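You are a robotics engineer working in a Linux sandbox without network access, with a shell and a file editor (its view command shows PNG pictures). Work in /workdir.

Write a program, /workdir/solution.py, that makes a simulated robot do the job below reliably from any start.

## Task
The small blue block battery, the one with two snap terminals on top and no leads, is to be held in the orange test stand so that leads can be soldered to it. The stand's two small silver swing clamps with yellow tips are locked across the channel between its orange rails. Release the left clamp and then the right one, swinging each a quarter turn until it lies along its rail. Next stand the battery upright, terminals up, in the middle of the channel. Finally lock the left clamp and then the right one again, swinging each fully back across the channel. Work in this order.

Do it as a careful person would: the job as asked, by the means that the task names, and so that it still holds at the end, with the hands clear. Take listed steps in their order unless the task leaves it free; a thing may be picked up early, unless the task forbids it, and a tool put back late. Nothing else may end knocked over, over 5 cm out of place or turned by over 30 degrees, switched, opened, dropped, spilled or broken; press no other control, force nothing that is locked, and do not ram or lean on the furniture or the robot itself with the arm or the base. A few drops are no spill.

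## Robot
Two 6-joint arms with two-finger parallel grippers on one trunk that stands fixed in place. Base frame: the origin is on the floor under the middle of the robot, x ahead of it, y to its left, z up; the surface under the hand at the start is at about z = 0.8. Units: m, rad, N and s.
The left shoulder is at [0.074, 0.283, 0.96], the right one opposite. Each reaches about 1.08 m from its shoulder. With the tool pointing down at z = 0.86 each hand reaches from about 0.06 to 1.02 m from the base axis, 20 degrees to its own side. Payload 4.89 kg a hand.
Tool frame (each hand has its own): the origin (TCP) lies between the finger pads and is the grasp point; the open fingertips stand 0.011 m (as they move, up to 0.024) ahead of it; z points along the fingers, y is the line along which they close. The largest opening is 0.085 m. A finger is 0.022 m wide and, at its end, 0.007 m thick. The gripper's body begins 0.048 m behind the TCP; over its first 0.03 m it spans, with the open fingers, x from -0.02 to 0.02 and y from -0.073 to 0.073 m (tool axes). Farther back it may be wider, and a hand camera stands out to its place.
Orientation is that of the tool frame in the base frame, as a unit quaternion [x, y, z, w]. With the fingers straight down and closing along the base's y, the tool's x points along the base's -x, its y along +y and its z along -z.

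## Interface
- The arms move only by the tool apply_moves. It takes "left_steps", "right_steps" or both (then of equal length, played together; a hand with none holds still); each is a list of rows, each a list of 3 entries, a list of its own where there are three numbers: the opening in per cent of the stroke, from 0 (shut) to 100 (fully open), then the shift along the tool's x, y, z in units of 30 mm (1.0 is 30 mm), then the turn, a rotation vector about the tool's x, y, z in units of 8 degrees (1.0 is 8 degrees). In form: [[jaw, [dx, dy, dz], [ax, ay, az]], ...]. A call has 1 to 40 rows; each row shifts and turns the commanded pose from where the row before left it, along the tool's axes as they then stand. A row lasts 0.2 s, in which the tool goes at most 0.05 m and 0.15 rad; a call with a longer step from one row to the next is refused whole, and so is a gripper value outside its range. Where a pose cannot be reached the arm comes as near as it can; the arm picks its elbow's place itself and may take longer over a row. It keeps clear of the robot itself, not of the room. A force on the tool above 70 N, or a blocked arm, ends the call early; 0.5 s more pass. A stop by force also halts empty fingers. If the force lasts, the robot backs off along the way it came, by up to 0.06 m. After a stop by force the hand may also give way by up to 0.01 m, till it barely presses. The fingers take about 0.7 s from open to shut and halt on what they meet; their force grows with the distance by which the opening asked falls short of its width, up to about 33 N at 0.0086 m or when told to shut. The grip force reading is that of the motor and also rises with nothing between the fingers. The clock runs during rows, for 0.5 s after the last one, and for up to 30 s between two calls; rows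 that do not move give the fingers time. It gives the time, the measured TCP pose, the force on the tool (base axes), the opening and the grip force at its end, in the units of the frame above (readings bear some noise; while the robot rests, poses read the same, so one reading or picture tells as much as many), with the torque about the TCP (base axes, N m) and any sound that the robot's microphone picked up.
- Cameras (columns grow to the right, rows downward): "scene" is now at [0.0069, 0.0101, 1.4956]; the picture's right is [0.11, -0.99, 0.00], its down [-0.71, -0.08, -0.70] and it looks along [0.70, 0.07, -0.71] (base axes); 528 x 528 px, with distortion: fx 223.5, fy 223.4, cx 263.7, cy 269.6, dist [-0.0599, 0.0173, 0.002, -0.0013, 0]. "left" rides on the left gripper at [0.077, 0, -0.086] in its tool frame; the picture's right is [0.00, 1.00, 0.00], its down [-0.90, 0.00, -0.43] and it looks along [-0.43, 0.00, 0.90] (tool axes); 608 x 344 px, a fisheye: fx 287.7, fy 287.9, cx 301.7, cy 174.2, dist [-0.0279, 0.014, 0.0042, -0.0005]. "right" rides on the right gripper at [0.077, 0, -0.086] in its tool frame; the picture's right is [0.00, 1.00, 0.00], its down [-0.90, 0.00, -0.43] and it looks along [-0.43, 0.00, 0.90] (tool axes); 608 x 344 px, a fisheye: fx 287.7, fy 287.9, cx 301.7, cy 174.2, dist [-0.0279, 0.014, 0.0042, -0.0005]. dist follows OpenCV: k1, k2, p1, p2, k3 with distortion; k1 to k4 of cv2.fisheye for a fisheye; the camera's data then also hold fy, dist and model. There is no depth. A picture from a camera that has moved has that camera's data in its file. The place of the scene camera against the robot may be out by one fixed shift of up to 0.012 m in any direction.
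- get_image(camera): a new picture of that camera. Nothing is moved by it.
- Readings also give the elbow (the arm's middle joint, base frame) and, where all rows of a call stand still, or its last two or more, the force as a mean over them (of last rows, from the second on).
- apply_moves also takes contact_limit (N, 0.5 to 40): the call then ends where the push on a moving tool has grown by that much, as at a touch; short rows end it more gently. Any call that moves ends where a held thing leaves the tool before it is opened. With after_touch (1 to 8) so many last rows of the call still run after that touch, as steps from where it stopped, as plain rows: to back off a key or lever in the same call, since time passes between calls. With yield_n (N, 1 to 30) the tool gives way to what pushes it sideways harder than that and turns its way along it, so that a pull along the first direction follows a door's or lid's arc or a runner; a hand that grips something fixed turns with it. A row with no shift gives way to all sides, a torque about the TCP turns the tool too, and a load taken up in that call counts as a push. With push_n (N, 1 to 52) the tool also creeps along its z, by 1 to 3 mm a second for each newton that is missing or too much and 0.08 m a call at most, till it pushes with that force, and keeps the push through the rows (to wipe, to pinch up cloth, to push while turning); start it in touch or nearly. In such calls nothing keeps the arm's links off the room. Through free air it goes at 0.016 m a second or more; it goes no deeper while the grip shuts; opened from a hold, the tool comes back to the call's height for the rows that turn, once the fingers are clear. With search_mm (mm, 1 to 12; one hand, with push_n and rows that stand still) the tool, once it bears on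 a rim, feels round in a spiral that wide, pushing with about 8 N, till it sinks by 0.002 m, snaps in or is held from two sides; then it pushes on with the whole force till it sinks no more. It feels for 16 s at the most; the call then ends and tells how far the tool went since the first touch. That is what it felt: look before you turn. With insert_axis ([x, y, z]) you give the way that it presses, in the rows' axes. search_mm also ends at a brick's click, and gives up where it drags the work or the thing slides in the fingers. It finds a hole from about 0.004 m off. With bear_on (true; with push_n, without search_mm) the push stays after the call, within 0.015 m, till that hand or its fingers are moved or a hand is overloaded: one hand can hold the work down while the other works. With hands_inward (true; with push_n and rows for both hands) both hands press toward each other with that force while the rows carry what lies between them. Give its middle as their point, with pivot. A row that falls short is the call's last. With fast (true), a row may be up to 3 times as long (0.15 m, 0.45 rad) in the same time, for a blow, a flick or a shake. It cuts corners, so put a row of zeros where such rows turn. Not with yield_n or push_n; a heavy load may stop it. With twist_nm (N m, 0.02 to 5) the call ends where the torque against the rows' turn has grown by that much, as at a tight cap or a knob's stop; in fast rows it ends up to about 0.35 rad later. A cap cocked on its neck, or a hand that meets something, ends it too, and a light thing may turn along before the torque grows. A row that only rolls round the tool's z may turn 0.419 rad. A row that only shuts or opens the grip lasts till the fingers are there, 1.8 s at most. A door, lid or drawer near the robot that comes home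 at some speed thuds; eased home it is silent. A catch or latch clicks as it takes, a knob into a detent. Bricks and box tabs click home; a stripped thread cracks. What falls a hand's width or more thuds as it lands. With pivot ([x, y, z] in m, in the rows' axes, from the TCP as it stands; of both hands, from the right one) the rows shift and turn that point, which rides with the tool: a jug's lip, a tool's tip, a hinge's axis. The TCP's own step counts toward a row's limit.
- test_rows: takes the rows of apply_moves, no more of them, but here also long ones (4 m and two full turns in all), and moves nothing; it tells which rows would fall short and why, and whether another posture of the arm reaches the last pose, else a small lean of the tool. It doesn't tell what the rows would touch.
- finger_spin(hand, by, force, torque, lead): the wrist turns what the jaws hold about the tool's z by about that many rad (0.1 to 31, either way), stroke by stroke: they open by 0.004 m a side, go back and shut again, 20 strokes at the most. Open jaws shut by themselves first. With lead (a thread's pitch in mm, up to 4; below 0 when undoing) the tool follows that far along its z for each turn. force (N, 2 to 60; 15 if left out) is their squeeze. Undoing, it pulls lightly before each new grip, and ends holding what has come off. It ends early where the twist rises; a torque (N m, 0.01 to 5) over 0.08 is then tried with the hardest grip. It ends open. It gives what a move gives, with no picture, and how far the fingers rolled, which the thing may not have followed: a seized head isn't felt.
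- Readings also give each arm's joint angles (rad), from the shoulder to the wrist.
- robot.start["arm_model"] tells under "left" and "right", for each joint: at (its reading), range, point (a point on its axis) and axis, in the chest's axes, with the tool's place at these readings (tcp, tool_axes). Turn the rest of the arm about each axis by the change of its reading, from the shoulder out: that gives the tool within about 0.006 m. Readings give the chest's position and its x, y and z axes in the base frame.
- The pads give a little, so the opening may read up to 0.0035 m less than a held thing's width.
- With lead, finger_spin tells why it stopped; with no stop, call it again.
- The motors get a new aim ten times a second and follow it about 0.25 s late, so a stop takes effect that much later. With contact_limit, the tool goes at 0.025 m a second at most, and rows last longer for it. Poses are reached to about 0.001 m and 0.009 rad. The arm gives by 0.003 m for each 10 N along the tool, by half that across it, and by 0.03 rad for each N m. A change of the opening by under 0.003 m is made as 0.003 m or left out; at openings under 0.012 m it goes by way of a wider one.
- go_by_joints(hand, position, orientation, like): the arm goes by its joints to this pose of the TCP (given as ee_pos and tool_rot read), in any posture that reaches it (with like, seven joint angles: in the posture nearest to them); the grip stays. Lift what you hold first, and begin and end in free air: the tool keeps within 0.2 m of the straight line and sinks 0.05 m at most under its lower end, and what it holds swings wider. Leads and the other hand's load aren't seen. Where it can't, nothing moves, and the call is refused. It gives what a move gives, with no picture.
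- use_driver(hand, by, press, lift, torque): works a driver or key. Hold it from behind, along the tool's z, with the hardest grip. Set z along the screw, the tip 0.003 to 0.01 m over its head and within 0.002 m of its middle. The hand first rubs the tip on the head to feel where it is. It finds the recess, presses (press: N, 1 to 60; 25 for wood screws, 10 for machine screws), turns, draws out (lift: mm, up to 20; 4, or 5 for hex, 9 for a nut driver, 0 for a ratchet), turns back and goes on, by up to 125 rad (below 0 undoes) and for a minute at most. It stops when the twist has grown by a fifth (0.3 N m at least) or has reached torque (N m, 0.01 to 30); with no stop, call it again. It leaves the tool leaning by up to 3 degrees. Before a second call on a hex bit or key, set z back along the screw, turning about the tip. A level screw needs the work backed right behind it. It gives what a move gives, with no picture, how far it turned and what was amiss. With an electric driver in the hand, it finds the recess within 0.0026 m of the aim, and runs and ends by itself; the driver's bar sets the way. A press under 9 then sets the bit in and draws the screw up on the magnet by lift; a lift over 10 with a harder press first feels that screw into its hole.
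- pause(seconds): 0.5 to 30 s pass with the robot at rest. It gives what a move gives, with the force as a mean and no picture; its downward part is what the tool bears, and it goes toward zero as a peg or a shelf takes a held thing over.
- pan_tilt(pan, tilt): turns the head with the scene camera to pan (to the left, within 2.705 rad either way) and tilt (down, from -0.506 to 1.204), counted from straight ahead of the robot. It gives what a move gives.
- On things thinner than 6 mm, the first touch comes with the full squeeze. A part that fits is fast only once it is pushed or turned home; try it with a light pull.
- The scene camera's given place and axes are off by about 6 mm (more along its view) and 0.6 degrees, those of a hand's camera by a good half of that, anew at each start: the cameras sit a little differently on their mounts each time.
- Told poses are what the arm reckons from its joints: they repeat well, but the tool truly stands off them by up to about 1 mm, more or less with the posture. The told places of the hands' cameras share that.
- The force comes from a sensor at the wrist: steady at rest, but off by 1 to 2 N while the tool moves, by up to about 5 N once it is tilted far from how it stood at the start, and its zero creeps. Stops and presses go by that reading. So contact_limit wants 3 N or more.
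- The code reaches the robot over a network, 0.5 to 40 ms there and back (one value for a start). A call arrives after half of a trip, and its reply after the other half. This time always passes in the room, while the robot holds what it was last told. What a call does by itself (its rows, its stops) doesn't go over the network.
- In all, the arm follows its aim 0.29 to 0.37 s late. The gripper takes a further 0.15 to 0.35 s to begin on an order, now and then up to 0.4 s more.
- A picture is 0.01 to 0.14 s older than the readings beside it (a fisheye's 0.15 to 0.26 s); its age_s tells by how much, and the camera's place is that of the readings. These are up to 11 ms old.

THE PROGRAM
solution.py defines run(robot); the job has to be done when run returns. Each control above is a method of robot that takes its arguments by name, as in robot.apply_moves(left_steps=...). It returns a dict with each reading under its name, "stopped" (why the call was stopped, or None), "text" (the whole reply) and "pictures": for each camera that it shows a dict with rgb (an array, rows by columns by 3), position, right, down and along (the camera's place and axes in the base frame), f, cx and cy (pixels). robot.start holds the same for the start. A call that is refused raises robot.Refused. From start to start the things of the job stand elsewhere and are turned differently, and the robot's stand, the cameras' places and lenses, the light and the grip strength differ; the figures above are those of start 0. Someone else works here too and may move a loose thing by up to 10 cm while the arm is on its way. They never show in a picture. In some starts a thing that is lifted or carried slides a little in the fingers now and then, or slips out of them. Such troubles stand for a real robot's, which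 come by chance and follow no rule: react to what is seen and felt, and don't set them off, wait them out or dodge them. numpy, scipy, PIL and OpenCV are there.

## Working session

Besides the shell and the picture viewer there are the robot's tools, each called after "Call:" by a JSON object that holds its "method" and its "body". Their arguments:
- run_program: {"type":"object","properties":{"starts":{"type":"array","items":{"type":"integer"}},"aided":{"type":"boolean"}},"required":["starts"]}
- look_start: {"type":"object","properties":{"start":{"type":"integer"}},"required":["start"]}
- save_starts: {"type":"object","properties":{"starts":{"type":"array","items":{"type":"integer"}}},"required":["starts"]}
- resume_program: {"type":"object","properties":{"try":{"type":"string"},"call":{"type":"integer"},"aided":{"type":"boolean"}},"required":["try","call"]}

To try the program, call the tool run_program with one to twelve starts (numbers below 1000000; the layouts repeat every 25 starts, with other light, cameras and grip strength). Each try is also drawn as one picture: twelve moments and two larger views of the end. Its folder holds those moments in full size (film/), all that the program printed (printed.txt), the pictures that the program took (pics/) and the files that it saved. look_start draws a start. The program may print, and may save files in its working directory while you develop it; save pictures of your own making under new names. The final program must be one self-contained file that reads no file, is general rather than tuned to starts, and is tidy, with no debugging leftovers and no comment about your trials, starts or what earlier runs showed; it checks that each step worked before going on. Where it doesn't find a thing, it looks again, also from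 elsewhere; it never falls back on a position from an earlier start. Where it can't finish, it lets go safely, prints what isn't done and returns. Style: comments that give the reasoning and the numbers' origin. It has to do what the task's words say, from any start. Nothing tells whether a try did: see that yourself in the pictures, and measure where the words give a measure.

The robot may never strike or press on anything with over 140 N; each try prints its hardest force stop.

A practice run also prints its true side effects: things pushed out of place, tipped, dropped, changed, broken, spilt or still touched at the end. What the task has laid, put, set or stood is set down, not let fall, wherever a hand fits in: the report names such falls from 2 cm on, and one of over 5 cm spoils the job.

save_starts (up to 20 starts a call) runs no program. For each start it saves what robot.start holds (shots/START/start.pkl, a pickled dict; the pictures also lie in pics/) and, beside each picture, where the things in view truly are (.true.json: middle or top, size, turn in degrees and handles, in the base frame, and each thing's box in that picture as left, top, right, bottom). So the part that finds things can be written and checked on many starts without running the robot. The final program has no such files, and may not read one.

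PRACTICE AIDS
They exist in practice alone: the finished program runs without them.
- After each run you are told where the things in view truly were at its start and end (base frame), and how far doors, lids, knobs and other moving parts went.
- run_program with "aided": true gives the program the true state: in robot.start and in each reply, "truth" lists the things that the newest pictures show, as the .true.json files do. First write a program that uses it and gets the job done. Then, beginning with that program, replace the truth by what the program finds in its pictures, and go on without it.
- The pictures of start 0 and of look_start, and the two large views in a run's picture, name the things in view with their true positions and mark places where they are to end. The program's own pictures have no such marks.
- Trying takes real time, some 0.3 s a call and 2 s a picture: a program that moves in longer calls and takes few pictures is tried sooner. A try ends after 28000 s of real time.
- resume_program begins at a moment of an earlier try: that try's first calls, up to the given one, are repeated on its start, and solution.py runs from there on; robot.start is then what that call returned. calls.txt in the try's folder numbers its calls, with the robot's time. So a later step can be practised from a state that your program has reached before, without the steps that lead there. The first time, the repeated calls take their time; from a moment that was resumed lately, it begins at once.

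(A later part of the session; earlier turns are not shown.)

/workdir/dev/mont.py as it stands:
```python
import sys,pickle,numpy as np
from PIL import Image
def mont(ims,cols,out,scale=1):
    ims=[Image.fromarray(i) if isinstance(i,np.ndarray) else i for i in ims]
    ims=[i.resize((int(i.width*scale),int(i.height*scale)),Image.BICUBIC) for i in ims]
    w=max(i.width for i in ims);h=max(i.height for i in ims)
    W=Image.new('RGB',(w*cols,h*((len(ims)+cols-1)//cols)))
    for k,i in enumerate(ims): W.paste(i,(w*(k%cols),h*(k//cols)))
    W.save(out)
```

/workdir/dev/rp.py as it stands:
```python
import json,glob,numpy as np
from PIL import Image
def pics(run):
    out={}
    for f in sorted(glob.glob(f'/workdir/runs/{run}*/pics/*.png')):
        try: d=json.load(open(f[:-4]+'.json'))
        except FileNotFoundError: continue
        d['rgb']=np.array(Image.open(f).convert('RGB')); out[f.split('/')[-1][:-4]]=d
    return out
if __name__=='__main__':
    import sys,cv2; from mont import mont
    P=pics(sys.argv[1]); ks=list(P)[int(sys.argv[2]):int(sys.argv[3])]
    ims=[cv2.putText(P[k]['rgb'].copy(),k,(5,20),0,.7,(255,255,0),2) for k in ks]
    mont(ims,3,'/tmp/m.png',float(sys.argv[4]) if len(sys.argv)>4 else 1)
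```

Call:
{"method": "run_program", "body": {"starts": [309,311,313,324,308,304]}}

```text
start 309: the program ran to its end; ended at 185 s after 123 calls; force stops 0; side effects: none; picture: runs/029_start309/film.png
truly, at the start (base frame, m): left stand clamp middle [0.719, -0.239, 0.848], turned to 90.0 degrees (shut 0.0, open 90.0); right stand clamp middle [0.741, -0.282, 0.848], turned to 90.0 degrees (shut 0.0, open 90.0); block battery middle [0.268, -0.395, 0.824], turned 116.0 degrees; test stand channel top [0.73, -0.26, 0.84], turned -90.0 degrees; servo horn middle [0.551, -0.074, 0.84], turned to -31.0 degrees (shut -60.0, open 60.0); servo middle [0.545, -0.08, 0.819], turned -90.0 degrees; first motor bell middle [0.593, -0.541, 0.815], turned to -0.0 degrees (shut 0.0, open 360.0); motor lead middle [0.608, -0.53, 0.814]; first brushless motor middle [0.613, -0.54, 0.817], turned -85.0 degrees; motor lead middle [0.604, -0.521, 0.812]; motor lead middle [0.599, -0.518, 0.809]; second motor bell middle [0.598, -0.606, 0.815], turned to -0.5 degrees (shut 0.0, open 360.0); second brushless motor middle [0.617, -0.6, 0.816], turned -71.0 degrees; first motor phase a bullet plug middle [0.597, -0.462, 0.803], turned -47.0 degrees; servo lead middle [0.553, -0.154, 0.801]; supply power key middle [0.748, -0.003, 0.876], slid to -0.0 (shut 0.0, open 0.002)
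truly, at the end (base frame, m): right stand clamp middle [0.741, -0.282, 0.848], turned to 90.0 degrees (shut 0.0, open 90.0); block battery middle [0.729, -0.261, 0.864], turned 0.0 degrees; test stand channel top [0.73, -0.26, 0.84], turned -90.0 degrees; tester power key middle [0.547, -0.314, 0.823], slid to -0.0 (shut 0.0, open 0.002); throttle knob middle [0.566, -0.277, 0.829], turned to 0.0 degrees (shut 0.0, open 240.0); servo tester middle [0.56, -0.29, 0.815], turned -90.0 degrees; first motor phase a bullet plug middle [0.597, -0.462, 0.803], turned -47.0 degrees; first motor bell middle [0.593, -0.541, 0.815], turned to -0.0 degrees (shut 0.0, open 360.0); motor lead middle [0.599, -0.518, 0.809]; motor lead middle [0.604, -0.521, 0.812]; motor lead middle [0.608, -0.53, 0.814]; first brushless motor middle [0.613, -0.54, 0.817], turned -85.0 degrees
truly, parts that move: left stand clamp turns from 0 (shut) to 90 (open) degrees: 90 at the start, -0 to 90 on the way, 90 at the end; right stand clamp turns from 0 (shut) to 90 (open) degrees: 90 at the start, -0 to 90 on the way, 90 at the end; servo horn turns from -60 (shut) to 60 (open) degrees: -31 at the start, -31 to -31 on the way, -31 at the end; first motor bell turns from 0 (shut) to 360 (open) degrees: -0 at the start, -0 to -0 on the way, -0 at the end; second motor bell turns from 0 (shut) to 360 (open) degrees: -0.5 at the start, -0.5 to -0.5 on the way, -0.5 at the end; supply power key slides from 0 (shut) to 2 (open) mm: -0 at the start, -0 to -0 on the way, -0 at the end; third motor bell turns from 0 (shut) to 360 (open) degrees: -0 at the start, -0 to -0 on the way, -0 at the end; tachometer power key slides from 0 (shut) to 2 (open) mm: -0 at the start, -0 to -0 on the way, -0 at the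 end
Done: find the stand.
Done: release the left clamp.
Done: release the right clamp.
Done: stand the battery in the channel.
Done: lock the left clamp.
Done: lock the right clamp.
Done: see that the battery still stands.
The battery stands in the stand, both clamps locked.

start 311: the program ran to its end; ended at 198 s after 141 calls; force stops 0; side effects: none; picture: runs/029_start311/film.png
truly, at the start (base frame, m): left stand clamp middle [0.669, 0.011, 0.848], turned to 90.0 degrees (shut 0.0, open 90.0); right stand clamp middle [0.691, -0.032, 0.848], turned to 90.0 degrees (shut 0.0, open 90.0); block battery middle [0.215, -0.028, 0.824], turned -128.0 degrees; test stand channel top [0.68, -0.01, 0.84], turned -90.0 degrees; supply power key middle [0.698, 0.247, 0.876], slid to -0.0 (shut 0.0, open 0.002); voltage knob middle [0.693, 0.188, 0.864], turned to 0.0 degrees (shut 0.0, open 240.0); supply output key middle [0.698, 0.247, 0.845], slid to -0.0 (shut 0.0, open 0.002); spray bottle trigger middle [0.817, 0.42, 1.025], turned to -0.0 degrees (shut 0.0, open 20.0); servo horn middle [0.501, 0.176, 0.84], turned to -31.0 degrees (shut -60.0, open 60.0); bench power supply middle [0.792, 0.21, 0.876], turned -90.0 degrees; servo middle [0.495, 0.17, 0.819], turned -90.0 degrees; spray bottle middle [0.78, 0.42, 0.935], turned 180.0 degrees; supply lead middle [0.601, 0.106, 0.805]; supply lead middle [0.607, 0.093, 0.805]; first motor bell middle [0.543, -0.291, 0.815], turned to -0.0 degrees (shut 0.0, open 360.0); first propeller nut middle [0.516, -0.294, 0.813], turned -85.0 degrees
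truly, at the end (base frame, m): left stand clamp middle [0.669, 0.011, 0.848], turned to 90.0 degrees (shut 0.0, open 90.0); right stand clamp middle [0.691, -0.032, 0.848], turned to 89.9 degrees (shut 0.0, open 90.0); block battery middle [0.68, -0.01, 0.864], turned 180.0 degrees; test stand channel top [0.68, -0.01, 0.84], turned -90.0 degrees; third propeller nut middle [0.513, -0.416, 0.813], turned -85.0 degrees; fourth propeller nut middle [0.52, -0.442, 0.814], turned -112.0 degrees; third propeller washer middle [0.521, -0.416, 0.813], turned -83.0 degrees; third motor phase b bullet plug middle [0.504, -0.451, 0.805], turned 93.0 degrees; second propeller nut middle [0.52, -0.366, 0.813], turned -71.0 degrees; third motor phase a bullet plug middle [0.5, -0.435, 0.803], turned 82.0 degrees; third motor bell middle [0.541, -0.414, 0.815], turned to -0.0 degrees (shut 0.0, open 360.0); second propeller washer middle [0.524, -0.364, 0.813], turned -72.0 degrees; fourth motor bell middle [0.551, -0.454, 0.814], turned to 0.1 degrees (shut 0.0, open 360.0); third brushless motor middle [0.56, -0.412, 0.816], turned -85.0 degrees; motor lead middle [0.545, -0.426, 0.808]; second motor bell middle [0.548, -0.356, 0.815], turned to -0.5 degrees (shut 0.0, open 360.0)
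truly, parts that move: left stand clamp turns from 0 (shut) to 90 (open) degrees: 90 at the start, -0 to 90 on the way, 90 at the end; right stand clamp turns from 0 (shut) to 90 (open) degrees: 90 at the start, -0 to 90 on the way, 89.9 at the end; supply power key slides from 0 (shut) to 2 (open) mm: -0 at the start, -0 to -0 on the way, -0 at the end; voltage knob turns from 0 (shut) to 240 (open) degrees: 0 at the start, 0 to 0 on the way, 0 at the end; supply output key slides from 0 (shut) to 2 (open) mm: -0 at the start, -0 to -0 on the way, -0 at the end; spray bottle trigger turns from 0 (shut) to 20 (open) degrees: -0 at the start, -0 to -0 on the way, -0 at the end; servo horn turns from -60 (shut) to 60 (open) degrees: -31 at the start, -31 to -31 on the way, -31 at the end; first motor bell turns from 0 (shut) to 360 (open) degrees: -0 at the start, -0 to -0 on the way, -0 at the end
Done: find the stand.
Done: release the left clamp.
Done: release the right clamp.
Setback (stand the battery in the channel): stopped in row 7 (right hand): the held thing left the tool; the commanded pose is now the measured one.
Done: stand the battery in the channel.
Done: lock the left clamp.
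Done: lock the right clamp.
Done: see that the battery still stands.
The battery stands in the stand, both clamps locked.

start 313: the program ran to its end; ended at 174 s after 117 calls; force stops 0; side effects: none; picture: runs/029_start313/film.png
truly, at the start (base frame, m): left stand clamp middle [0.769, 0.111, 0.848], turned to 90.0 degrees (shut 0.0, open 90.0); right stand clamp middle [0.791, 0.068, 0.848], turned to 90.0 degrees (shut 0.0, open 90.0); block battery middle [0.521, 0.175, 0.824], turned -26.0 degrees; test stand channel top [0.78, 0.09, 0.84], turned -90.0 degrees; first motor bell middle [0.643, -0.191, 0.815], turned to -0.0 degrees (shut 0.0, open 360.0); motor lead middle [0.654, -0.171, 0.812]; motor lead middle [0.658, -0.18, 0.814]; motor lead middle [0.649, -0.168, 0.809]; first brushless motor middle [0.663, -0.19, 0.817], turned -85.0 degrees; tester power key middle [0.597, 0.036, 0.823], slid to -0.0 (shut 0.0, open 0.002); second motor bell middle [0.648, -0.256, 0.815], turned to -0.5 degrees (shut 0.0, open 360.0); second brushless motor middle [0.667, -0.25, 0.816], turned -71.0 degrees; servo horn middle [0.601, 0.276, 0.84], turned to -31.0 degrees (shut -60.0, open 60.0); throttle knob middle [0.617, 0.073, 0.829], turned to 0.0 degrees (shut 0.0, open 240.0); motor lead middle [0.668, -0.266, 0.806]; servo tester middle [0.61, 0.06, 0.815], turned -90.0 degrees
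truly, at the end (base frame, m): left stand clamp middle [0.769, 0.111, 0.848], turned to 90.0 degrees (shut 0.0, open 90.0); right stand clamp middle [0.791, 0.068, 0.848], turned to 90.0 degrees (shut 0.0, open 90.0); block battery middle [0.779, 0.089, 0.864], turned 1.0 degrees; test stand channel top [0.78, 0.09, 0.84], turned -90.0 degrees; servo horn middle [0.601, 0.276, 0.84], turned to -31.0 degrees (shut -60.0, open 60.0); servo middle [0.595, 0.27, 0.819], turned -90.0 degrees
truly, parts that move: left stand clamp turns from 0 (shut) to 90 (open) degrees: 90 at the start, -0 to 90 on the way, 90 at the end; right stand clamp turns from 0 (shut) to 90 (open) degrees: 90 at the start, -0 to 90 on the way, 90 at the end; first motor bell turns from 0 (shut) to 360 (open) degrees: -0 at the start, -0 to -0 on the way, -0 at the end; tester power key slides from 0 (shut) to 2 (open) mm: -0 at the start, -0 to -0 on the way, -0 at the end; second motor bell turns from 0 (shut) to 360 (open) degrees: -0.5 at the start, -0.5 to -0.5 on the way, -0.5 at the end; servo horn turns from -60 (shut) to 60 (open) degrees: -31 at the start, -31 to -31 on the way, -31 at the end; throttle knob turns from 0 (shut) to 240 (open) degrees: 0 at the start, 0 to 0 on the way, 0 at the end; supply power key slides from 0 (shut) to 2 (open) mm: -0 at the start, -0 to -0 on the way, -0 at the end
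Done: find the stand.
Done: release the left clamp.
Done: release the right clamp.
Done: stand the battery in the channel.
Done: lock the left clamp.
Done: lock the right clamp.
Done: see that the battery still stands.
The battery stands in the stand, both clamps locked.

start 324: the program ran to its end; ended at 170 s after 118 calls; force stops 0; side effects: none; picture: runs/029_start324/film.png
truly, at the start (base frame, m): left stand clamp middle [0.869, 0.012, 0.848], turned to 90.0 degrees (shut 0.0, open 90.0); right stand clamp middle [0.891, -0.032, 0.848], turned to 90.0 degrees (shut 0.0, open 90.0); block battery middle [0.433, 0.106, 0.824], turned 73.0 degrees; test stand channel top [0.88, -0.01, 0.84], turned -90.0 degrees; servo horn middle [0.701, 0.176, 0.84], turned to -31.0 degrees (shut -60.0, open 60.0); servo middle [0.695, 0.17, 0.819], turned -90.0 degrees; servo lead middle [0.703, 0.096, 0.801]; sponge middle [0.83, 0.41, 0.816]; supply power key middle [0.898, 0.247, 0.876], slid to -0.0 (shut 0.0, open 0.002); voltage knob middle [0.893, 0.188, 0.864], turned to 0.0 degrees (shut 0.0, open 240.0); supply output key middle [0.898, 0.247, 0.845], slid to -0.0 (shut 0.0, open 0.002); supply lead middle [0.801, 0.106, 0.805]; servo plug middle [0.69, 0.033, 0.801], turned 180.0 degrees; first propeller washer middle [0.721, -0.293, 0.813], turned -85.0 degrees; supply lead middle [0.807, 0.093, 0.805]; first motor bell middle [0.743, -0.291, 0.815], turned to -0.0 degrees (shut 0.0, open 360.0)
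truly, at the end (base frame, m): left stand clamp middle [0.869, 0.011, 0.848], turned to 90.0 degrees (shut 0.0, open 90.0); right stand clamp middle [0.891, -0.032, 0.848], turned to 90.0 degrees (shut 0.0, open 90.0); block battery middle [0.881, -0.012, 0.864], turned 0.0 degrees; test stand channel top [0.88, -0.01, 0.84], turned -90.0 degrees
truly, parts that move: left stand clamp turns from 0 (shut) to 90 (open) degrees: 90 at the start, -0 to 90 on the way, 90 at the end; right stand clamp turns from 0 (shut) to 90 (open) degrees: 90 at the start, -0 to 90 on the way, 90 at the end; servo horn turns from -60 (shut) to 60 (open) degrees: -31 at the start, -31 to -31 on the way, -31 at the end; supply power key slides from 0 (shut) to 2 (open) mm: -0 at the start, -0 to -0 on the way, -0 at the end; voltage knob turns from 0 (shut) to 240 (open) degrees: 0 at the start, 0 to 0 on the way, 0 at the end; supply output key slides from 0 (shut) to 2 (open) mm: -0 at the start, -0 to -0 on the way, -0 at the end; first motor bell turns from 0 (shut) to 360 (open) degrees: -0 at the start, -0 to -0 on the way, -0 at the end; tester power key slides from 0 (shut) to 2 (open) mm: -0 at the start, -0 to -0 on the way, -0 at the end
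Done: find the stand.
Done: release the left clamp.
Done: release the right clamp.
Done: stand the battery in the channel.
Done: lock the left clamp.
Done: lock the right clamp.
Done: see that the battery still stands.
The battery stands in the stand, both clamps locked.

start 308: the program ran to its end; ended at 263 s after 183 calls; force stops 0; side effects: none; picture: runs/029_start308/film.png
truly, at the start (base frame, m): left stand clamp middle [0.969, 0.111, 0.848], turned to 90.0 degrees (shut 0.0, open 90.0); right stand clamp middle [0.991, 0.068, 0.848], turned to 90.0 degrees (shut 0.0, open 90.0); block battery middle [0.744, -0.087, 0.824], turned 75.0 degrees; test stand channel top [0.98, 0.09, 0.84], turned -90.0 degrees; first motor bell middle [0.843, -0.192, 0.815], turned to -0.0 degrees (shut 0.0, open 360.0); servo horn middle [0.801, 0.276, 0.84], turned to -31.0 degrees (shut -60.0, open 60.0); motor lead middle [0.849, -0.168, 0.809]; first brushless motor middle [0.863, -0.19, 0.817], turned -85.0 degrees; second motor bell middle [0.848, -0.256, 0.815], turned to -0.5 degrees (shut 0.0, open 360.0); servo middle [0.795, 0.27, 0.819], turned -90.0 degrees; second brushless motor middle [0.867, -0.25, 0.816], turned -71.0 degrees; third motor bell middle [0.841, -0.314, 0.815], turned to -0.0 degrees (shut 0.0, open 360.0); third brushless motor middle [0.86, -0.312, 0.816], turned -85.0 degrees; servo lead middle [0.803, 0.196, 0.801]; throttle knob middle [0.817, 0.073, 0.829], turned to 0.0 degrees (shut 0.0, open 240.0); servo tester middle [0.81, 0.06, 0.815], turned -90.0 degrees
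truly, at the end (base frame, m): left stand clamp middle [0.969, 0.111, 0.848], turned to 90.0 degrees (shut 0.0, open 90.0); right stand clamp middle [0.991, 0.068, 0.848], turned to 90.0 degrees (shut 0.0, open 90.0); block battery middle [0.98, 0.09, 0.864], turned -180.0 degrees; test stand channel top [0.98, 0.09, 0.84], turned -90.0 degrees
truly, parts that move: left stand clamp turns from 0 (shut) to 90 (open) degrees: 90 at the start, -0 to 90 on the way, 90 at the end; right stand clamp turns from 0 (shut) to 90 (open) degrees: 90 at the start, -0 to 90 on the way, 90 at the end; first motor bell turns from 0 (shut) to 360 (open) degrees: -0 at the start, -0 to -0 on the way, -0 at the end; servo horn turns from -60 (shut) to 60 (open) degrees: -31 at the start, -31 to -31 on the way, -31 at the end; second motor bell turns from 0 (shut) to 360 (open) degrees: -0.5 at the start, -0.5 to -0.5 on the way, -0.5 at the end; third motor bell turns from 0 (shut) to 360 (open) degrees: -0 at the start, -0 to -0 on the way, -0 at the end; throttle knob turns from 0 (shut) to 240 (open) degrees: 0 at the start, 0 to 0 on the way, 0 at the end; voltage knob turns from 0 (shut) to 240 (open) degrees: 0 at the start, 0 to 0 on the way, 0 at the end
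Done: find the stand.
Done: release the left clamp.
Done: release the right clamp.
Setback (stand the battery in the channel): stopped in row 5 (left hand): the held thing left the tool; the commanded pose is now the measured one.
Done: stand the battery in the channel.
Done: lock the left clamp.
Done: lock the right clamp.
Done: see that the battery still stands.
The battery stands in the stand, both clamps locked.

start 304: the program ran to its end; ended at 173 s after 120 calls; force stops 0; side effects: none; picture: runs/029_start304/film.png
truly, at the start (base frame, m): block battery middle [0.567, 0.013, 0.824], turned -100.0 degrees; test stand channel top [0.88, -0.01, 0.84], turned -90.0 degrees; first motor bell middle [0.743, -0.291, 0.815], turned to -0.0 degrees (shut 0.0, open 360.0); servo horn middle [0.701, 0.176, 0.84], turned to -31.0 degrees (shut -60.0, open 60.0); motor lead middle [0.749, -0.268, 0.809]; motor lead middle [0.754, -0.271, 0.812]; first brushless motor middle [0.763, -0.29, 0.817], turned -85.0 degrees; second motor bell middle [0.748, -0.356, 0.815], turned to -0.5 degrees (shut 0.0, open 360.0); servo middle [0.695, 0.17, 0.819], turned -90.0 degrees; second brushless motor middle [0.767, -0.35, 0.816], turned -71.0 degrees; third motor bell middle [0.741, -0.414, 0.815], turned to -0.0 degrees (shut 0.0, open 360.0); tester power key middle [0.697, -0.064, 0.823], slid to -0.0 (shut 0.0, open 0.002); third motor phase b bullet plug middle [0.704, -0.451, 0.805], turned 93.0 degrees; third brushless motor middle [0.76, -0.412, 0.816], turned -85.0 degrees; fourth motor bell middle [0.751, -0.454, 0.814], turned to 0.1 degrees (shut 0.0, open 360.0); throttle knob middle [0.716, -0.027, 0.829], turned to 0.0 degrees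 (shut 0.0, open 240.0)
truly, at the end (base frame, m): left stand clamp middle [0.869, 0.011, 0.848], turned to 90.0 degrees (shut 0.0, open 90.0); block battery middle [0.879, -0.01, 0.864], turned 180.0 degrees; test stand channel top [0.88, -0.01, 0.84], turned -90.0 degrees
truly, parts that move: first motor bell turns from 0 (shut) to 360 (open) degrees: -0 at the start, -0 to -0 on the way, -0 at the end; servo horn turns from -60 (shut) to 60 (open) degrees: -31 at the start, -31 to -31 on the way, -31 at the end; second motor bell turns from 0 (shut) to 360 (open) degrees: -0.5 at the start, -0.5 to -0.5 on the way, -0.5 at the end; third motor bell turns from 0 (shut) to 360 (open) degrees: -0 at the start, -0 to -0 on the way, -0 at the end; tester power key slides from 0 (shut) to 2 (open) mm: -0 at the start, -0 to -0 on the way, -0 at the end; fourth motor bell turns from 0 (shut) to 360 (open) degrees: 0.1 at the start, 0.1 to 0.1 on the way, 0.1 at the end; throttle knob turns from 0 (shut) to 240 (open) degrees: 0 at the start, 0 to 0 on the way, 0 at the end; voltage knob turns from 0 (shut) to 240 (open) degrees: 0 at the start, 0 to 0 on the way, 0 at the end
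Done: find the stand.
Done: release the left clamp.
Done: release the right clamp.
Done: stand the battery in the channel.
Done: lock the left clamp.
Done: lock the right clamp.
Done: see that the battery still stands.
The battery stands in the stand, both clamps locked.
```

```bash
cd /workdir/dev; cat > ends.py <<'E'
import sys,glob,cv2,numpy as np
from rp import pics
from mont import mont
ims=[]
for r in sorted(glob.glob(f'/workdir/runs/{sys.argv[1]}_*')):
    P=pics(r.split('/')[-1]); ks=list(P)
    for k in (ks[-4],ks[-1]):
        im=P[k]['rgb']
        r_,g,b=[im[...,i].astype(int) for i in range(3)]
        m=((b-g>25)&(b>90)).astype(np.uint8); m=cv2.morphologyEx(m,cv2.MORPH_OPEN,np.ones((5,5)))
        o=cv2.dilate(((r_-g>45)&(r_-b>55)).astype(np.uint8),np.ones((31,31)))
        ys,xs=np.nonzero(m&o); cy,cx=(int(np.median(ys)),int(np.median(xs))) if len(ys) else (172,304)
        im=cv2.copyMakeBorder(im,90,90,90,90,0)[cy:cy+180,cx:cx+180]
        ims.append(cv2.putText(cv2.resize(im,None,fx=2,fy=2,interpolation=cv2.INTER_CUBIC),r.split('start')[1],(5,20),0,.7,(255,255,0),2))
mont(ims,4,'/tmp/m.png',1)
E
python ends.py 029
```

```text
(no output)
```

View /tmp/m.png

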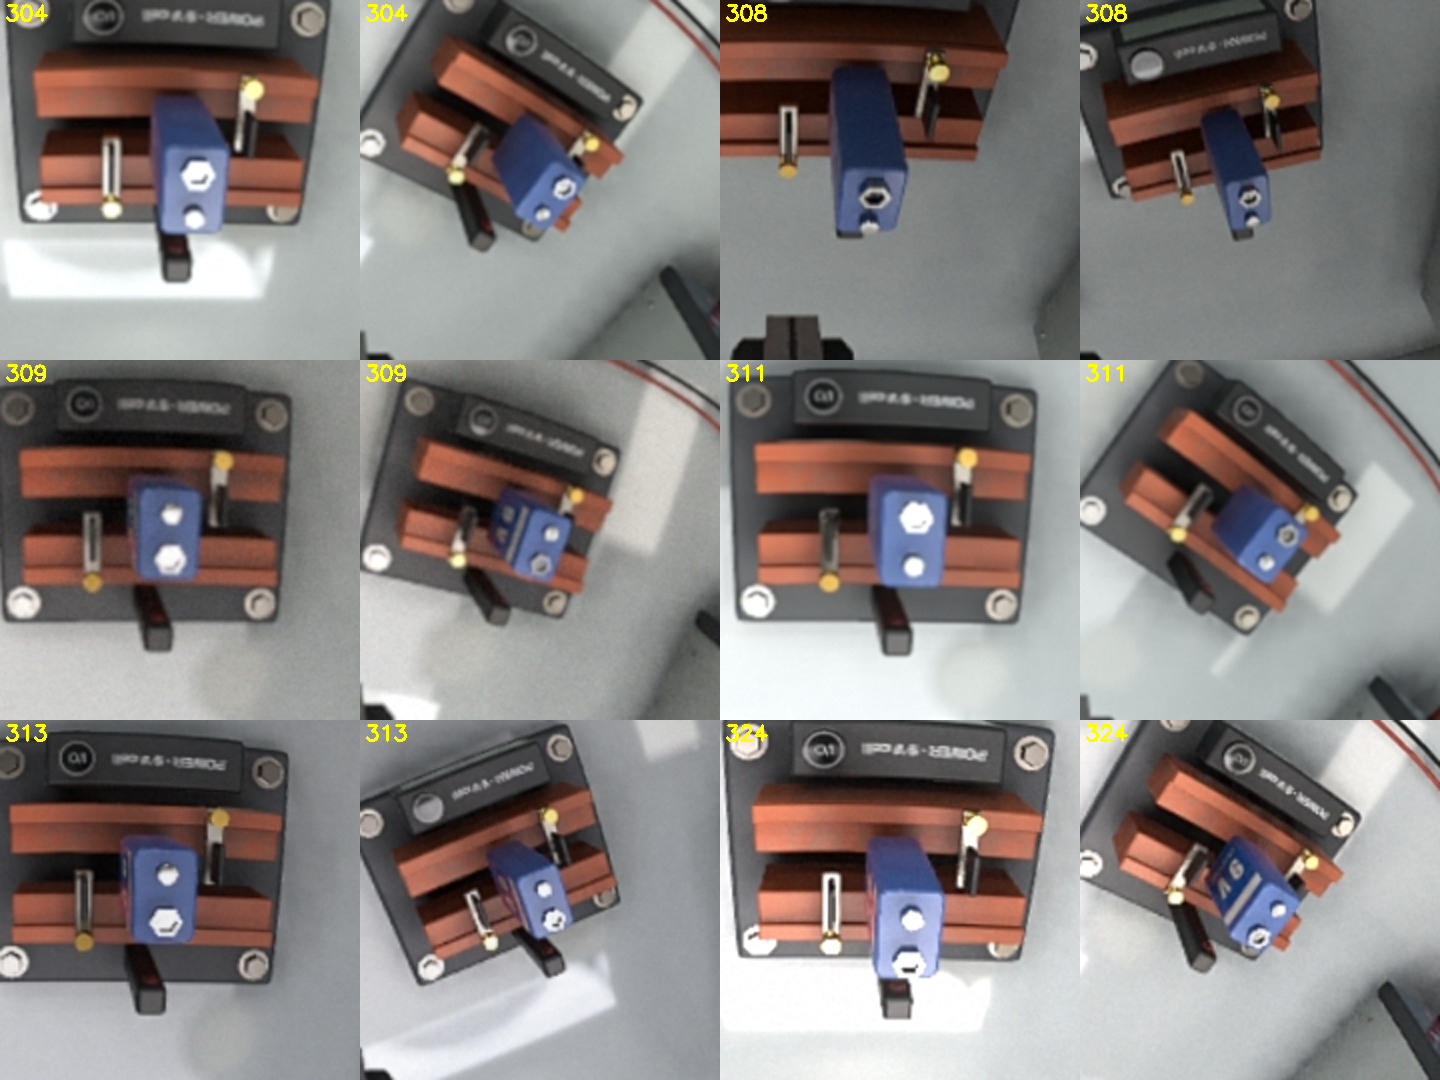

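Call:
{"method": "run_program", "body": {"starts": [41701,58202,77005,90306,123407,555510]}}

```text
start 41701: the program ran to its end; ended at 171 s after 116 calls; force stops 0; side effects: none; picture: runs/030_start41701/film.png
truly, at the start (base frame, m): left stand clamp middle [0.819, -0.039, 0.848], turned to 90.0 degrees (shut 0.0, open 90.0); right stand clamp middle [0.841, -0.082, 0.848], turned to 90.0 degrees (shut 0.0, open 90.0); block battery middle [0.544, -0.071, 0.824], turned 6.0 degrees; test stand channel top [0.83, -0.06, 0.84], turned -90.0 degrees; servo horn middle [0.651, 0.126, 0.84], turned to -31.0 degrees (shut -60.0, open 60.0); servo middle [0.645, 0.12, 0.819], turned -90.0 degrees; servo lead middle [0.653, 0.046, 0.801]; servo plug middle [0.64, -0.017, 0.801], turned 180.0 degrees; supply lead middle [0.751, 0.056, 0.805]; throttle knob middle [0.666, -0.077, 0.829], turned to 0.0 degrees (shut 0.0, open 240.0); supply lead middle [0.757, 0.043, 0.805]; voltage knob middle [0.843, 0.138, 0.864], turned to 0.0 degrees (shut 0.0, open 240.0); servo tester middle [0.66, -0.09, 0.815], turned -90.0 degrees; tester power key middle [0.647, -0.114, 0.823], slid to -0.0 (shut 0.0, open 0.002); supply power key middle [0.848, 0.197, 0.876], slid to -0.0 (shut 0.0, open 0.002); supply output key middle [0.848, 0.197, 0.845], slid to -0.0 (shut 0.0, open 0.002)
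truly, at the end (base frame, m): left stand clamp middle [0.819, -0.039, 0.848], turned to 90.0 degrees (shut 0.0, open 90.0); block battery middle [0.83, -0.058, 0.864], turned -1.0 degrees; test stand channel top [0.83, -0.06, 0.84], turned -90.0 degrees
truly, parts that move: left stand clamp turns from 0 (shut) to 90 (open) degrees: 90 at the start, -0 to 90 on the way, 90 at the end; right stand clamp turns from 0 (shut) to 90 (open) degrees: 90 at the start, -0 to 90 on the way, 90 at the end; servo horn turns from -60 (shut) to 60 (open) degrees: -31 at the start, -31 to -31 on the way, -31 at the end; throttle knob turns from 0 (shut) to 240 (open) degrees: 0 at the start, 0 to 0 on the way, 0 at the end; voltage knob turns from 0 (shut) to 240 (open) degrees: 0 at the start, 0 to 0 on the way, 0 at the end; tester power key slides from 0 (shut) to 2 (open) mm: -0 at the start, -0 to -0 on the way, -0 at the end; supply power key slides from 0 (shut) to 2 (open) mm: -0 at the start, -0 to -0 on the way, -0 at the end; supply output key slides from 0 (shut) to 2 (open) mm: -0 at the start, -0 to -0 on the way, -0 at the end
Done: find the stand.
Done: release the left clamp.
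Done: release the right clamp.
Done: stand the battery in the channel.
Done: lock the left clamp.
Done: lock the right clamp.
Done: see that the battery still stands.
The battery stands in the stand, both clamps locked.

start 58202: the program ran to its end; ended at 184 s after 121 calls; force stops 0; side effects: none; picture: runs/030_start58202/film.png
truly, at the start (base frame, m): left stand clamp middle [0.769, 0.111, 0.848], turned to 90.0 degrees (shut 0.0, open 90.0); right stand clamp middle [0.791, 0.068, 0.848], turned to 90.0 degrees (shut 0.0, open 90.0); block battery middle [0.373, 0.171, 0.824], turned 146.0 degrees; test stand channel top [0.78, 0.09, 0.84], turned -90.0 degrees; servo horn middle [0.601, 0.276, 0.84], turned to -31.0 degrees (shut -60.0, open 60.0); first motor bell middle [0.643, -0.191, 0.815], turned to -0.0 degrees (shut 0.0, open 360.0); first brushless motor middle [0.663, -0.19, 0.817], turned -85.0 degrees; servo middle [0.595, 0.27, 0.819], turned -90.0 degrees; motor lead middle [0.654, -0.171, 0.812]; second motor bell middle [0.648, -0.256, 0.815], turned to -0.5 degrees (shut 0.0, open 360.0); motor lead middle [0.649, -0.168, 0.809]; second brushless motor middle [0.667, -0.25, 0.816], turned -71.0 degrees; third motor bell middle [0.641, -0.314, 0.815], turned to -0.0 degrees (shut 0.0, open 360.0); third brushless motor middle [0.66, -0.312, 0.816], turned -85.0 degrees; servo lead middle [0.603, 0.196, 0.801]; motor lead middle [0.645, -0.326, 0.808]
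truly, at the end (base frame, m): left stand clamp middle [0.769, 0.111, 0.848], turned to 90.0 degrees (shut 0.0, open 90.0); right stand clamp middle [0.791, 0.068, 0.848], turned to 90.0 degrees (shut 0.0, open 90.0); block battery middle [0.78, 0.09, 0.864], turned 0.0 degrees; test stand channel top [0.78, 0.09, 0.84], turned -90.0 degrees; servo horn middle [0.601, 0.276, 0.84], turned to -31.0 degrees (shut -60.0, open 60.0); servo middle [0.595, 0.27, 0.819], turned -90.0 degrees
truly, parts that move: left stand clamp turns from 0 (shut) to 90 (open) degrees: 90 at the start, -0 to 90 on the way, 90 at the end; right stand clamp turns from 0 (shut) to 90 (open) degrees: 90 at the start, -0 to 90 on the way, 90 at the end; servo horn turns from -60 (shut) to 60 (open) degrees: -31 at the start, -31 to -31 on the way, -31 at the end; first motor bell turns from 0 (shut) to 360 (open) degrees: -0 at the start, -0 to -0 on the way, -0 at the end; second motor bell turns from 0 (shut) to 360 (open) degrees: -0.5 at the start, -0.5 to -0.5 on the way, -0.5 at the end; third motor bell turns from 0 (shut) to 360 (open) degrees: -0 at the start, -0 to -0 on the way, -0 at the end; throttle knob turns from 0 (shut) to 240 (open) degrees: 0 at the start, 0 to 0 on the way, 0 at the end; tester power key slides from 0 (shut) to 2 (open) mm: -0 at the start, -0 to -0 on the way, -0 at the end
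Done: find the stand.
Done: release the left clamp.
Done: release the right clamp.
Done: stand the battery in the channel.
Done: lock the left clamp.
Done: lock the right clamp.
Done: see that the battery still stands.
The battery stands in the stand, both clamps locked.

start 77005: the program ran to its end; ended at 178 s after 116 calls; force stops 0; side effects: none; picture: runs/030_start77005/film.png
truly, at the start (base frame, m): left stand clamp middle [0.819, 0.061, 0.848], turned to 90.0 degrees (shut 0.0, open 90.0); right stand clamp middle [0.841, 0.018, 0.848], turned to 90.0 degrees (shut 0.0, open 90.0); block battery middle [0.569, -0.184, 0.824], turned 84.0 degrees; test stand channel top [0.83, 0.04, 0.84], turned -90.0 degrees; servo horn middle [0.651, 0.226, 0.84], turned to -31.0 degrees (shut -60.0, open 60.0); servo middle [0.645, 0.22, 0.819], turned -90.0 degrees; servo lead middle [0.653, 0.146, 0.801]; servo plug middle [0.64, 0.083, 0.801], turned 180.0 degrees; throttle knob middle [0.667, 0.023, 0.829], turned to 0.0 degrees (shut 0.0, open 240.0); supply lead middle [0.751, 0.156, 0.805]; supply lead middle [0.757, 0.143, 0.805]; servo tester middle [0.66, 0.01, 0.815], turned -90.0 degrees; voltage knob middle [0.843, 0.238, 0.864], turned to 0.0 degrees (shut 0.0, open 240.0); tester power key middle [0.647, -0.014, 0.823], slid to -0.0 (shut 0.0, open 0.002); supply power key middle [0.848, 0.297, 0.876], slid to -0.0 (shut 0.0, open 0.002); second propeller nut middle [0.67, -0.316, 0.813], turned -71.0 degrees
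truly, at the end (base frame, m): left stand clamp middle [0.819, 0.061, 0.848], turned to 90.0 degrees (shut 0.0, open 90.0); right stand clamp middle [0.841, 0.018, 0.848], turned to 90.0 degrees (shut 0.0, open 90.0); block battery middle [0.83, 0.039, 0.864], turned 0.0 degrees; test stand channel top [0.83, 0.04, 0.84], turned -90.0 degrees
truly, parts that move: left stand clamp turns from 0 (shut) to 90 (open) degrees: 90 at the start, -0 to 90 on the way, 90 at the end; right stand clamp turns from 0 (shut) to 90 (open) degrees: 90 at the start, -0 to 90 on the way, 90 at the end; servo horn turns from -60 (shut) to 60 (open) degrees: -31 at the start, -31 to -31 on the way, -31 at the end; throttle knob turns from 0 (shut) to 240 (open) degrees: 0 at the start, 0 to 0 on the way, 0 at the end; voltage knob turns from 0 (shut) to 240 (open) degrees: 0 at the start, 0 to 0 on the way, 0 at the end; tester power key slides from 0 (shut) to 2 (open) mm: -0 at the start, -0 to -0 on the way, -0 at the end; supply power key slides from 0 (shut) to 2 (open) mm: -0 at the start, -0 to -0 on the way, -0 at the end; supply output key slides from 0 (shut) to 2 (open) mm: -0 at the start, -0 to -0 on the way, -0 at the end
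Done: find the stand.
Done: release the left clamp.
Done: release the right clamp.
Done: stand the battery in the channel.
Done: lock the left clamp.
Done: lock the right clamp.
Done: see that the battery still stands.
The battery stands in the stand, both clamps locked.

start 90306: the program ran to its end; ended at 161 s after 116 calls; force stops 0; side effects: none; picture: runs/030_start90306/film.png
truly, at the start (base frame, m): left stand clamp middle [0.669, 0.011, 0.848], turned to 90.0 degrees (shut 0.0, open 90.0); right stand clamp middle [0.691, -0.032, 0.848], turned to 90.0 degrees (shut 0.0, open 90.0); block battery middle [0.394, -0.123, 0.824], turned 35.0 degrees; test stand channel top [0.68, -0.01, 0.84], turned -90.0 degrees; spray bottle trigger middle [0.817, 0.42, 1.025], turned to -0.0 degrees (shut 0.0, open 20.0); supply power key middle [0.698, 0.247, 0.876], slid to -0.0 (shut 0.0, open 0.002); supply output key middle [0.698, 0.247, 0.845], slid to -0.0 (shut 0.0, open 0.002); voltage knob middle [0.693, 0.188, 0.864], turned to 0.0 degrees (shut 0.0, open 240.0); spray bottle middle [0.78, 0.42, 0.935], turned 180.0 degrees; first motor bell middle [0.543, -0.291, 0.815], turned to -0.0 degrees (shut 0.0, open 360.0); motor lead middle [0.558, -0.28, 0.814]; first propeller nut middle [0.516, -0.294, 0.813], turned -85.0 degrees; first propeller washer middle [0.521, -0.294, 0.813], turned -85.0 degrees; motor lead middle [0.554, -0.271, 0.812]; first brushless motor middle [0.563, -0.29, 0.817], turned -85.0 degrees; motor lead middle [0.549, -0.268, 0.809]
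truly, at the end (base frame, m): left stand clamp middle [0.669, 0.011, 0.848], turned to 90.0 degrees (shut 0.0, open 90.0); right stand clamp middle [0.691, -0.032, 0.848], turned to 90.0 degrees (shut 0.0, open 90.0); block battery middle [0.68, -0.009, 0.864], turned 0.0 degrees; test stand channel top [0.68, -0.01, 0.84], turned -90.0 degrees; second propeller nut middle [0.52, -0.366, 0.813], turned -71.0 degrees; second propeller washer middle [0.524, -0.364, 0.813], turned -72.0 degrees; third motor bell middle [0.541, -0.414, 0.815], turned to -0.0 degrees (shut 0.0, open 360.0); fourth motor bell middle [0.551, -0.454, 0.814], turned to 0.1 degrees (shut 0.0, open 360.0); third brushless motor middle [0.56, -0.412, 0.816], turned -85.0 degrees; second motor bell middle [0.548, -0.356, 0.815], turned to -0.5 degrees (shut 0.0, open 360.0); fifth motor bell middle [0.542, -0.501, 0.814], turned to 0.0 degrees (shut 0.0, open 360.0); first propeller nut middle [0.516, -0.294, 0.813], turned -85.0 degrees; first propeller washer middle [0.521, -0.294, 0.813], turned -85.0 degrees; second brushless motor middle [0.567, -0.35, 0.816], turned -71.0 degrees; fifth brushless motor middle [0.561, -0.505, 0.815], turned -102.0 degrees; motor lead middle [0.573, -0.442, 0.809]
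truly, parts that move: left stand clamp turns from 0 (shut) to 90 (open) degrees: 90 at the start, -0 to 90 on the way, 90 at the end; right stand clamp turns from 0 (shut) to 90 (open) degrees: 90 at the start, -0 to 90 on the way, 90 at the end; spray bottle trigger turns from 0 (shut) to 20 (open) degrees: -0 at the start, -0 to -0 on the way, -0 at the end; supply power key slides from 0 (shut) to 2 (open) mm: -0 at the start, -0 to -0 on the way, -0 at the end; supply output key slides from 0 (shut) to 2 (open) mm: -0 at the start, -0 to -0 on the way, -0 at the end; voltage knob turns from 0 (shut) to 240 (open) degrees: 0 at the start, 0 to 0 on the way, 0 at the end; first motor bell turns from 0 (shut) to 360 (open) degrees: -0 at the start, -0 to -0 on the way, -0 at the end; second motor bell turns from 0 (shut) to 360 (open) degrees: -0.5 at the start, -0.5 to -0.5 on the way, -0.5 at the end
Done: find the stand.
Done: release the left clamp.
Done: release the right clamp.
Done: stand the battery in the channel.
Done: lock the left clamp.
Done: lock the right clamp.
Done: see that the battery still stands.
The battery stands in the stand, both clamps locked.

start 123407: the program ran to its end; ended at 180 s after 122 calls; force stops 0; side effects: none; picture: runs/030_start123407/film.png
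truly, at the start (base frame, m): left stand clamp middle [0.769, 0.111, 0.848], turned to 90.0 degrees (shut 0.0, open 90.0); right stand clamp middle [0.791, 0.068, 0.848], turned to 90.0 degrees (shut 0.0, open 90.0); block battery middle [0.541, -0.172, 0.824], turned -143.0 degrees; test stand channel top [0.78, 0.09, 0.84], turned -90.0 degrees; first motor bell middle [0.643, -0.191, 0.815], turned to -0.0 degrees (shut 0.0, open 360.0); second motor bell middle [0.648, -0.256, 0.815], turned to -0.5 degrees (shut 0.0, open 360.0); first brushless motor middle [0.663, -0.19, 0.817], turned -85.0 degrees; motor lead middle [0.658, -0.18, 0.814]; motor lead middle [0.654, -0.171, 0.812]; second brushless motor middle [0.667, -0.25, 0.816], turned -71.0 degrees; motor lead middle [0.649, -0.168, 0.809]; third motor bell middle [0.641, -0.314, 0.815], turned to -0.0 degrees (shut 0.0, open 360.0); third motor phase a bullet plug middle [0.6, -0.335, 0.803], turned 82.0 degrees; third brushless motor middle [0.66, -0.312, 0.816], turned -85.0 degrees; third motor phase b bullet plug middle [0.604, -0.351, 0.805], turned 93.0 degrees; motor lead middle [0.645, -0.326, 0.808]
truly, at the end (base frame, m): left stand clamp middle [0.769, 0.111, 0.848], turned to 90.0 degrees (shut 0.0, open 90.0); right stand clamp middle [0.791, 0.068, 0.848], turned to 90.0 degrees (shut 0.0, open 90.0); block battery middle [0.779, 0.09, 0.864], turned -180.0 degrees; test stand channel top [0.78, 0.09, 0.84], turned -90.0 degrees; servo horn middle [0.601, 0.276, 0.84], turned to -31.0 degrees (shut -60.0, open 60.0); servo middle [0.595, 0.27, 0.819], turned -90.0 degrees
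truly, parts that move: left stand clamp turns from 0 (shut) to 90 (open) degrees: 90 at the start, -0 to 90 on the way, 90 at the end; right stand clamp turns from 0 (shut) to 90 (open) degrees: 90 at the start, -0 to 90 on the way, 90 at the end; first motor bell turns from 0 (shut) to 360 (open) degrees: -0 at the start, -0 to -0 on the way, -0 at the end; second motor bell turns from 0 (shut) to 360 (open) degrees: -0.5 at the start, -0.5 to -0.5 on the way, -0.5 at the end; third motor bell turns from 0 (shut) to 360 (open) degrees: -0 at the start, -0 to -0 on the way, -0 at the end; servo horn turns from -60 (shut) to 60 (open) degrees: -31 at the start, -31 to -31 on the way, -31 at the end; throttle knob turns from 0 (shut) to 240 (open) degrees: 0 at the start, 0 to 0 on the way, 0 at the end; tester power key slides from 0 (shut) to 2 (open) mm: -0 at the start, -0 to -0 on the way, -0 at the end
Done: find the stand.
Done: release the left clamp.
Done: release the right clamp.
Done: stand the battery in the channel.
Done: lock the left clamp.
Done: lock the right clamp.
Done: see that the battery still stands.
The battery stands in the stand, both clamps locked.

start 555510: the program ran to its end; ended at 211 s after 140 calls; force stops 0; side effects: none; picture: runs/030_start555510/film.png
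truly, at the start (base frame, m): right stand clamp middle [0.841, 0.118, 0.848], turned to 90.0 degrees (shut 0.0, open 90.0); block battery middle [0.417, 0.177, 0.824], turned -5.0 degrees; test stand channel top [0.83, 0.14, 0.84], turned -90.0 degrees; servo horn middle [0.651, 0.326, 0.84], turned to -31.0 degrees (shut -60.0, open 60.0); servo middle [0.645, 0.32, 0.819], turned -90.0 degrees; servo lead middle [0.653, 0.246, 0.801]; tester power key middle [0.647, 0.086, 0.823], slid to -0.0 (shut 0.0, open 0.002); supply power key middle [0.848, 0.397, 0.876], slid to -0.0 (shut 0.0, open 0.002); first motor bell middle [0.693, -0.141, 0.815], turned to -0.0 degrees (shut 0.0, open 360.0); motor lead middle [0.699, -0.118, 0.809]; motor lead middle [0.704, -0.121, 0.812]; servo plug middle [0.64, 0.183, 0.801], turned 180.0 degrees; voltage knob middle [0.843, 0.338, 0.864], turned to 0.0 degrees (shut 0.0, open 240.0); first brushless motor middle [0.713, -0.14, 0.817], turned -85.0 degrees; supply lead middle [0.751, 0.256, 0.805]; throttle knob middle [0.667, 0.123, 0.829], turned to 0.0 degrees (shut 0.0, open 240.0)
truly, at the end (base frame, m): left stand clamp middle [0.819, 0.161, 0.848], turned to 90.0 degrees (shut 0.0, open 90.0); right stand clamp middle [0.841, 0.119, 0.848], turned to 90.0 degrees (shut 0.0, open 90.0); block battery middle [0.829, 0.14, 0.864], turned 0.0 degrees; test stand channel top [0.83, 0.14, 0.84], turned -90.0 degrees; servo horn middle [0.651, 0.326, 0.84], turned to -31.0 degrees (shut -60.0, open 60.0)
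truly, parts that move: right stand clamp turns from 0 (shut) to 90 (open) degrees: 90 at the start, -0 to 90 on the way, 90 at the end; servo horn turns from -60 (shut) to 60 (open) degrees: -31 at the start, -31 to -31 on the way, -31 at the end; tester power key slides from 0 (shut) to 2 (open) mm: -0 at the start, -0 to -0 on the way, -0 at the end; supply power key slides from 0 (shut) to 2 (open) mm: -0 at the start, -0 to -0 on the way, -0 at the end; first motor bell turns from 0 (shut) to 360 (open) degrees: -0 at the start, -0 to -0 on the way, -0 at the end; voltage knob turns from 0 (shut) to 240 (open) degrees: 0 at the start, 0 to 0 on the way, 0 at the end; throttle knob turns from 0 (shut) to 240 (open) degrees: 0 at the start, 0 to 0 on the way, 0 at the end; supply output key slides from 0 (shut) to 2 (open) mm: -0 at the start, -0 to -0 on the way, -0 at the end
Done: find the stand.
Done: release the left clamp.
Done: release the right clamp.
Setback (stand the battery in the channel): stopped in row 6 (left hand): the held thing left the tool; the commanded pose is now the measured one.
Done: stand the battery in the channel.
Done: lock the left clamp.
Done: lock the right clamp.
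Done: see that the battery still stands.
The battery stands in the stand, both clamps locked.
```

```bash
cd /workdir/dev; python - <<'E'
import json,glob,numpy as np
T={}
for s in range(25):
    for f in glob.glob(f'../shots/{s}/pics/*true.json'):
        d=json.load(open(f)); d=d if isinstance(d,list) else d.get('things',d)
        for t in d:
            if t['name']=='block battery': T[s]=np.array(t['centre'])
for r in sorted(glob.glob('../runs/02[579]*')+glob.glob('../runs/030*')):
    s=int(r.split('start')[1]); out=[]
    for f in sorted(glob.glob(r+'/pics/*.json')):
        d=json.load(open(f))
        if d['model']!='fisheye': continue
        ri,do,al=[np.array(d[k]) for k in('right','down','along')]
        x=-0.90*do-0.43*al; z=-0.43*do+0.90*al
        tcp=np.array(d['position'])-0.077*x+0.086*z
        if tcp[2]<0.845: out.append(tcp)
    print(r[8:], [ (round(float(np.linalg.norm(t[:2]-T[s%25][:2])),3)) for t in out])
E
python ends.py 030
```

```text
025_start215 [0.001]
025_start216 [0.001]
025_start217 [0.001]
025_start219 [0.002]
025_start220 [0.007]
025_start222 [0.003, 0.089]
027_start200 [0.001]
027_start203 [0.002, 0.035, 0.025]
027_start212 [0.001]
027_start221 [0.001]
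027_start223 [0.001]
027_start224 [0.002]
029_start304 [0.003]
029_start308 [0.004, 0.092, 0.093]
029_start309 [0.002]
029_start311 [0.002, 0.094]
029_start313 [0.002]
029_start324 [0.003]
030_start123407 [0.002]
030_start41701 [0.002]
030_start555510 [0.001, 0.002]
030_start58202 [0.002]
030_start77005 [0.001]
030_start90306 [0.001]
```

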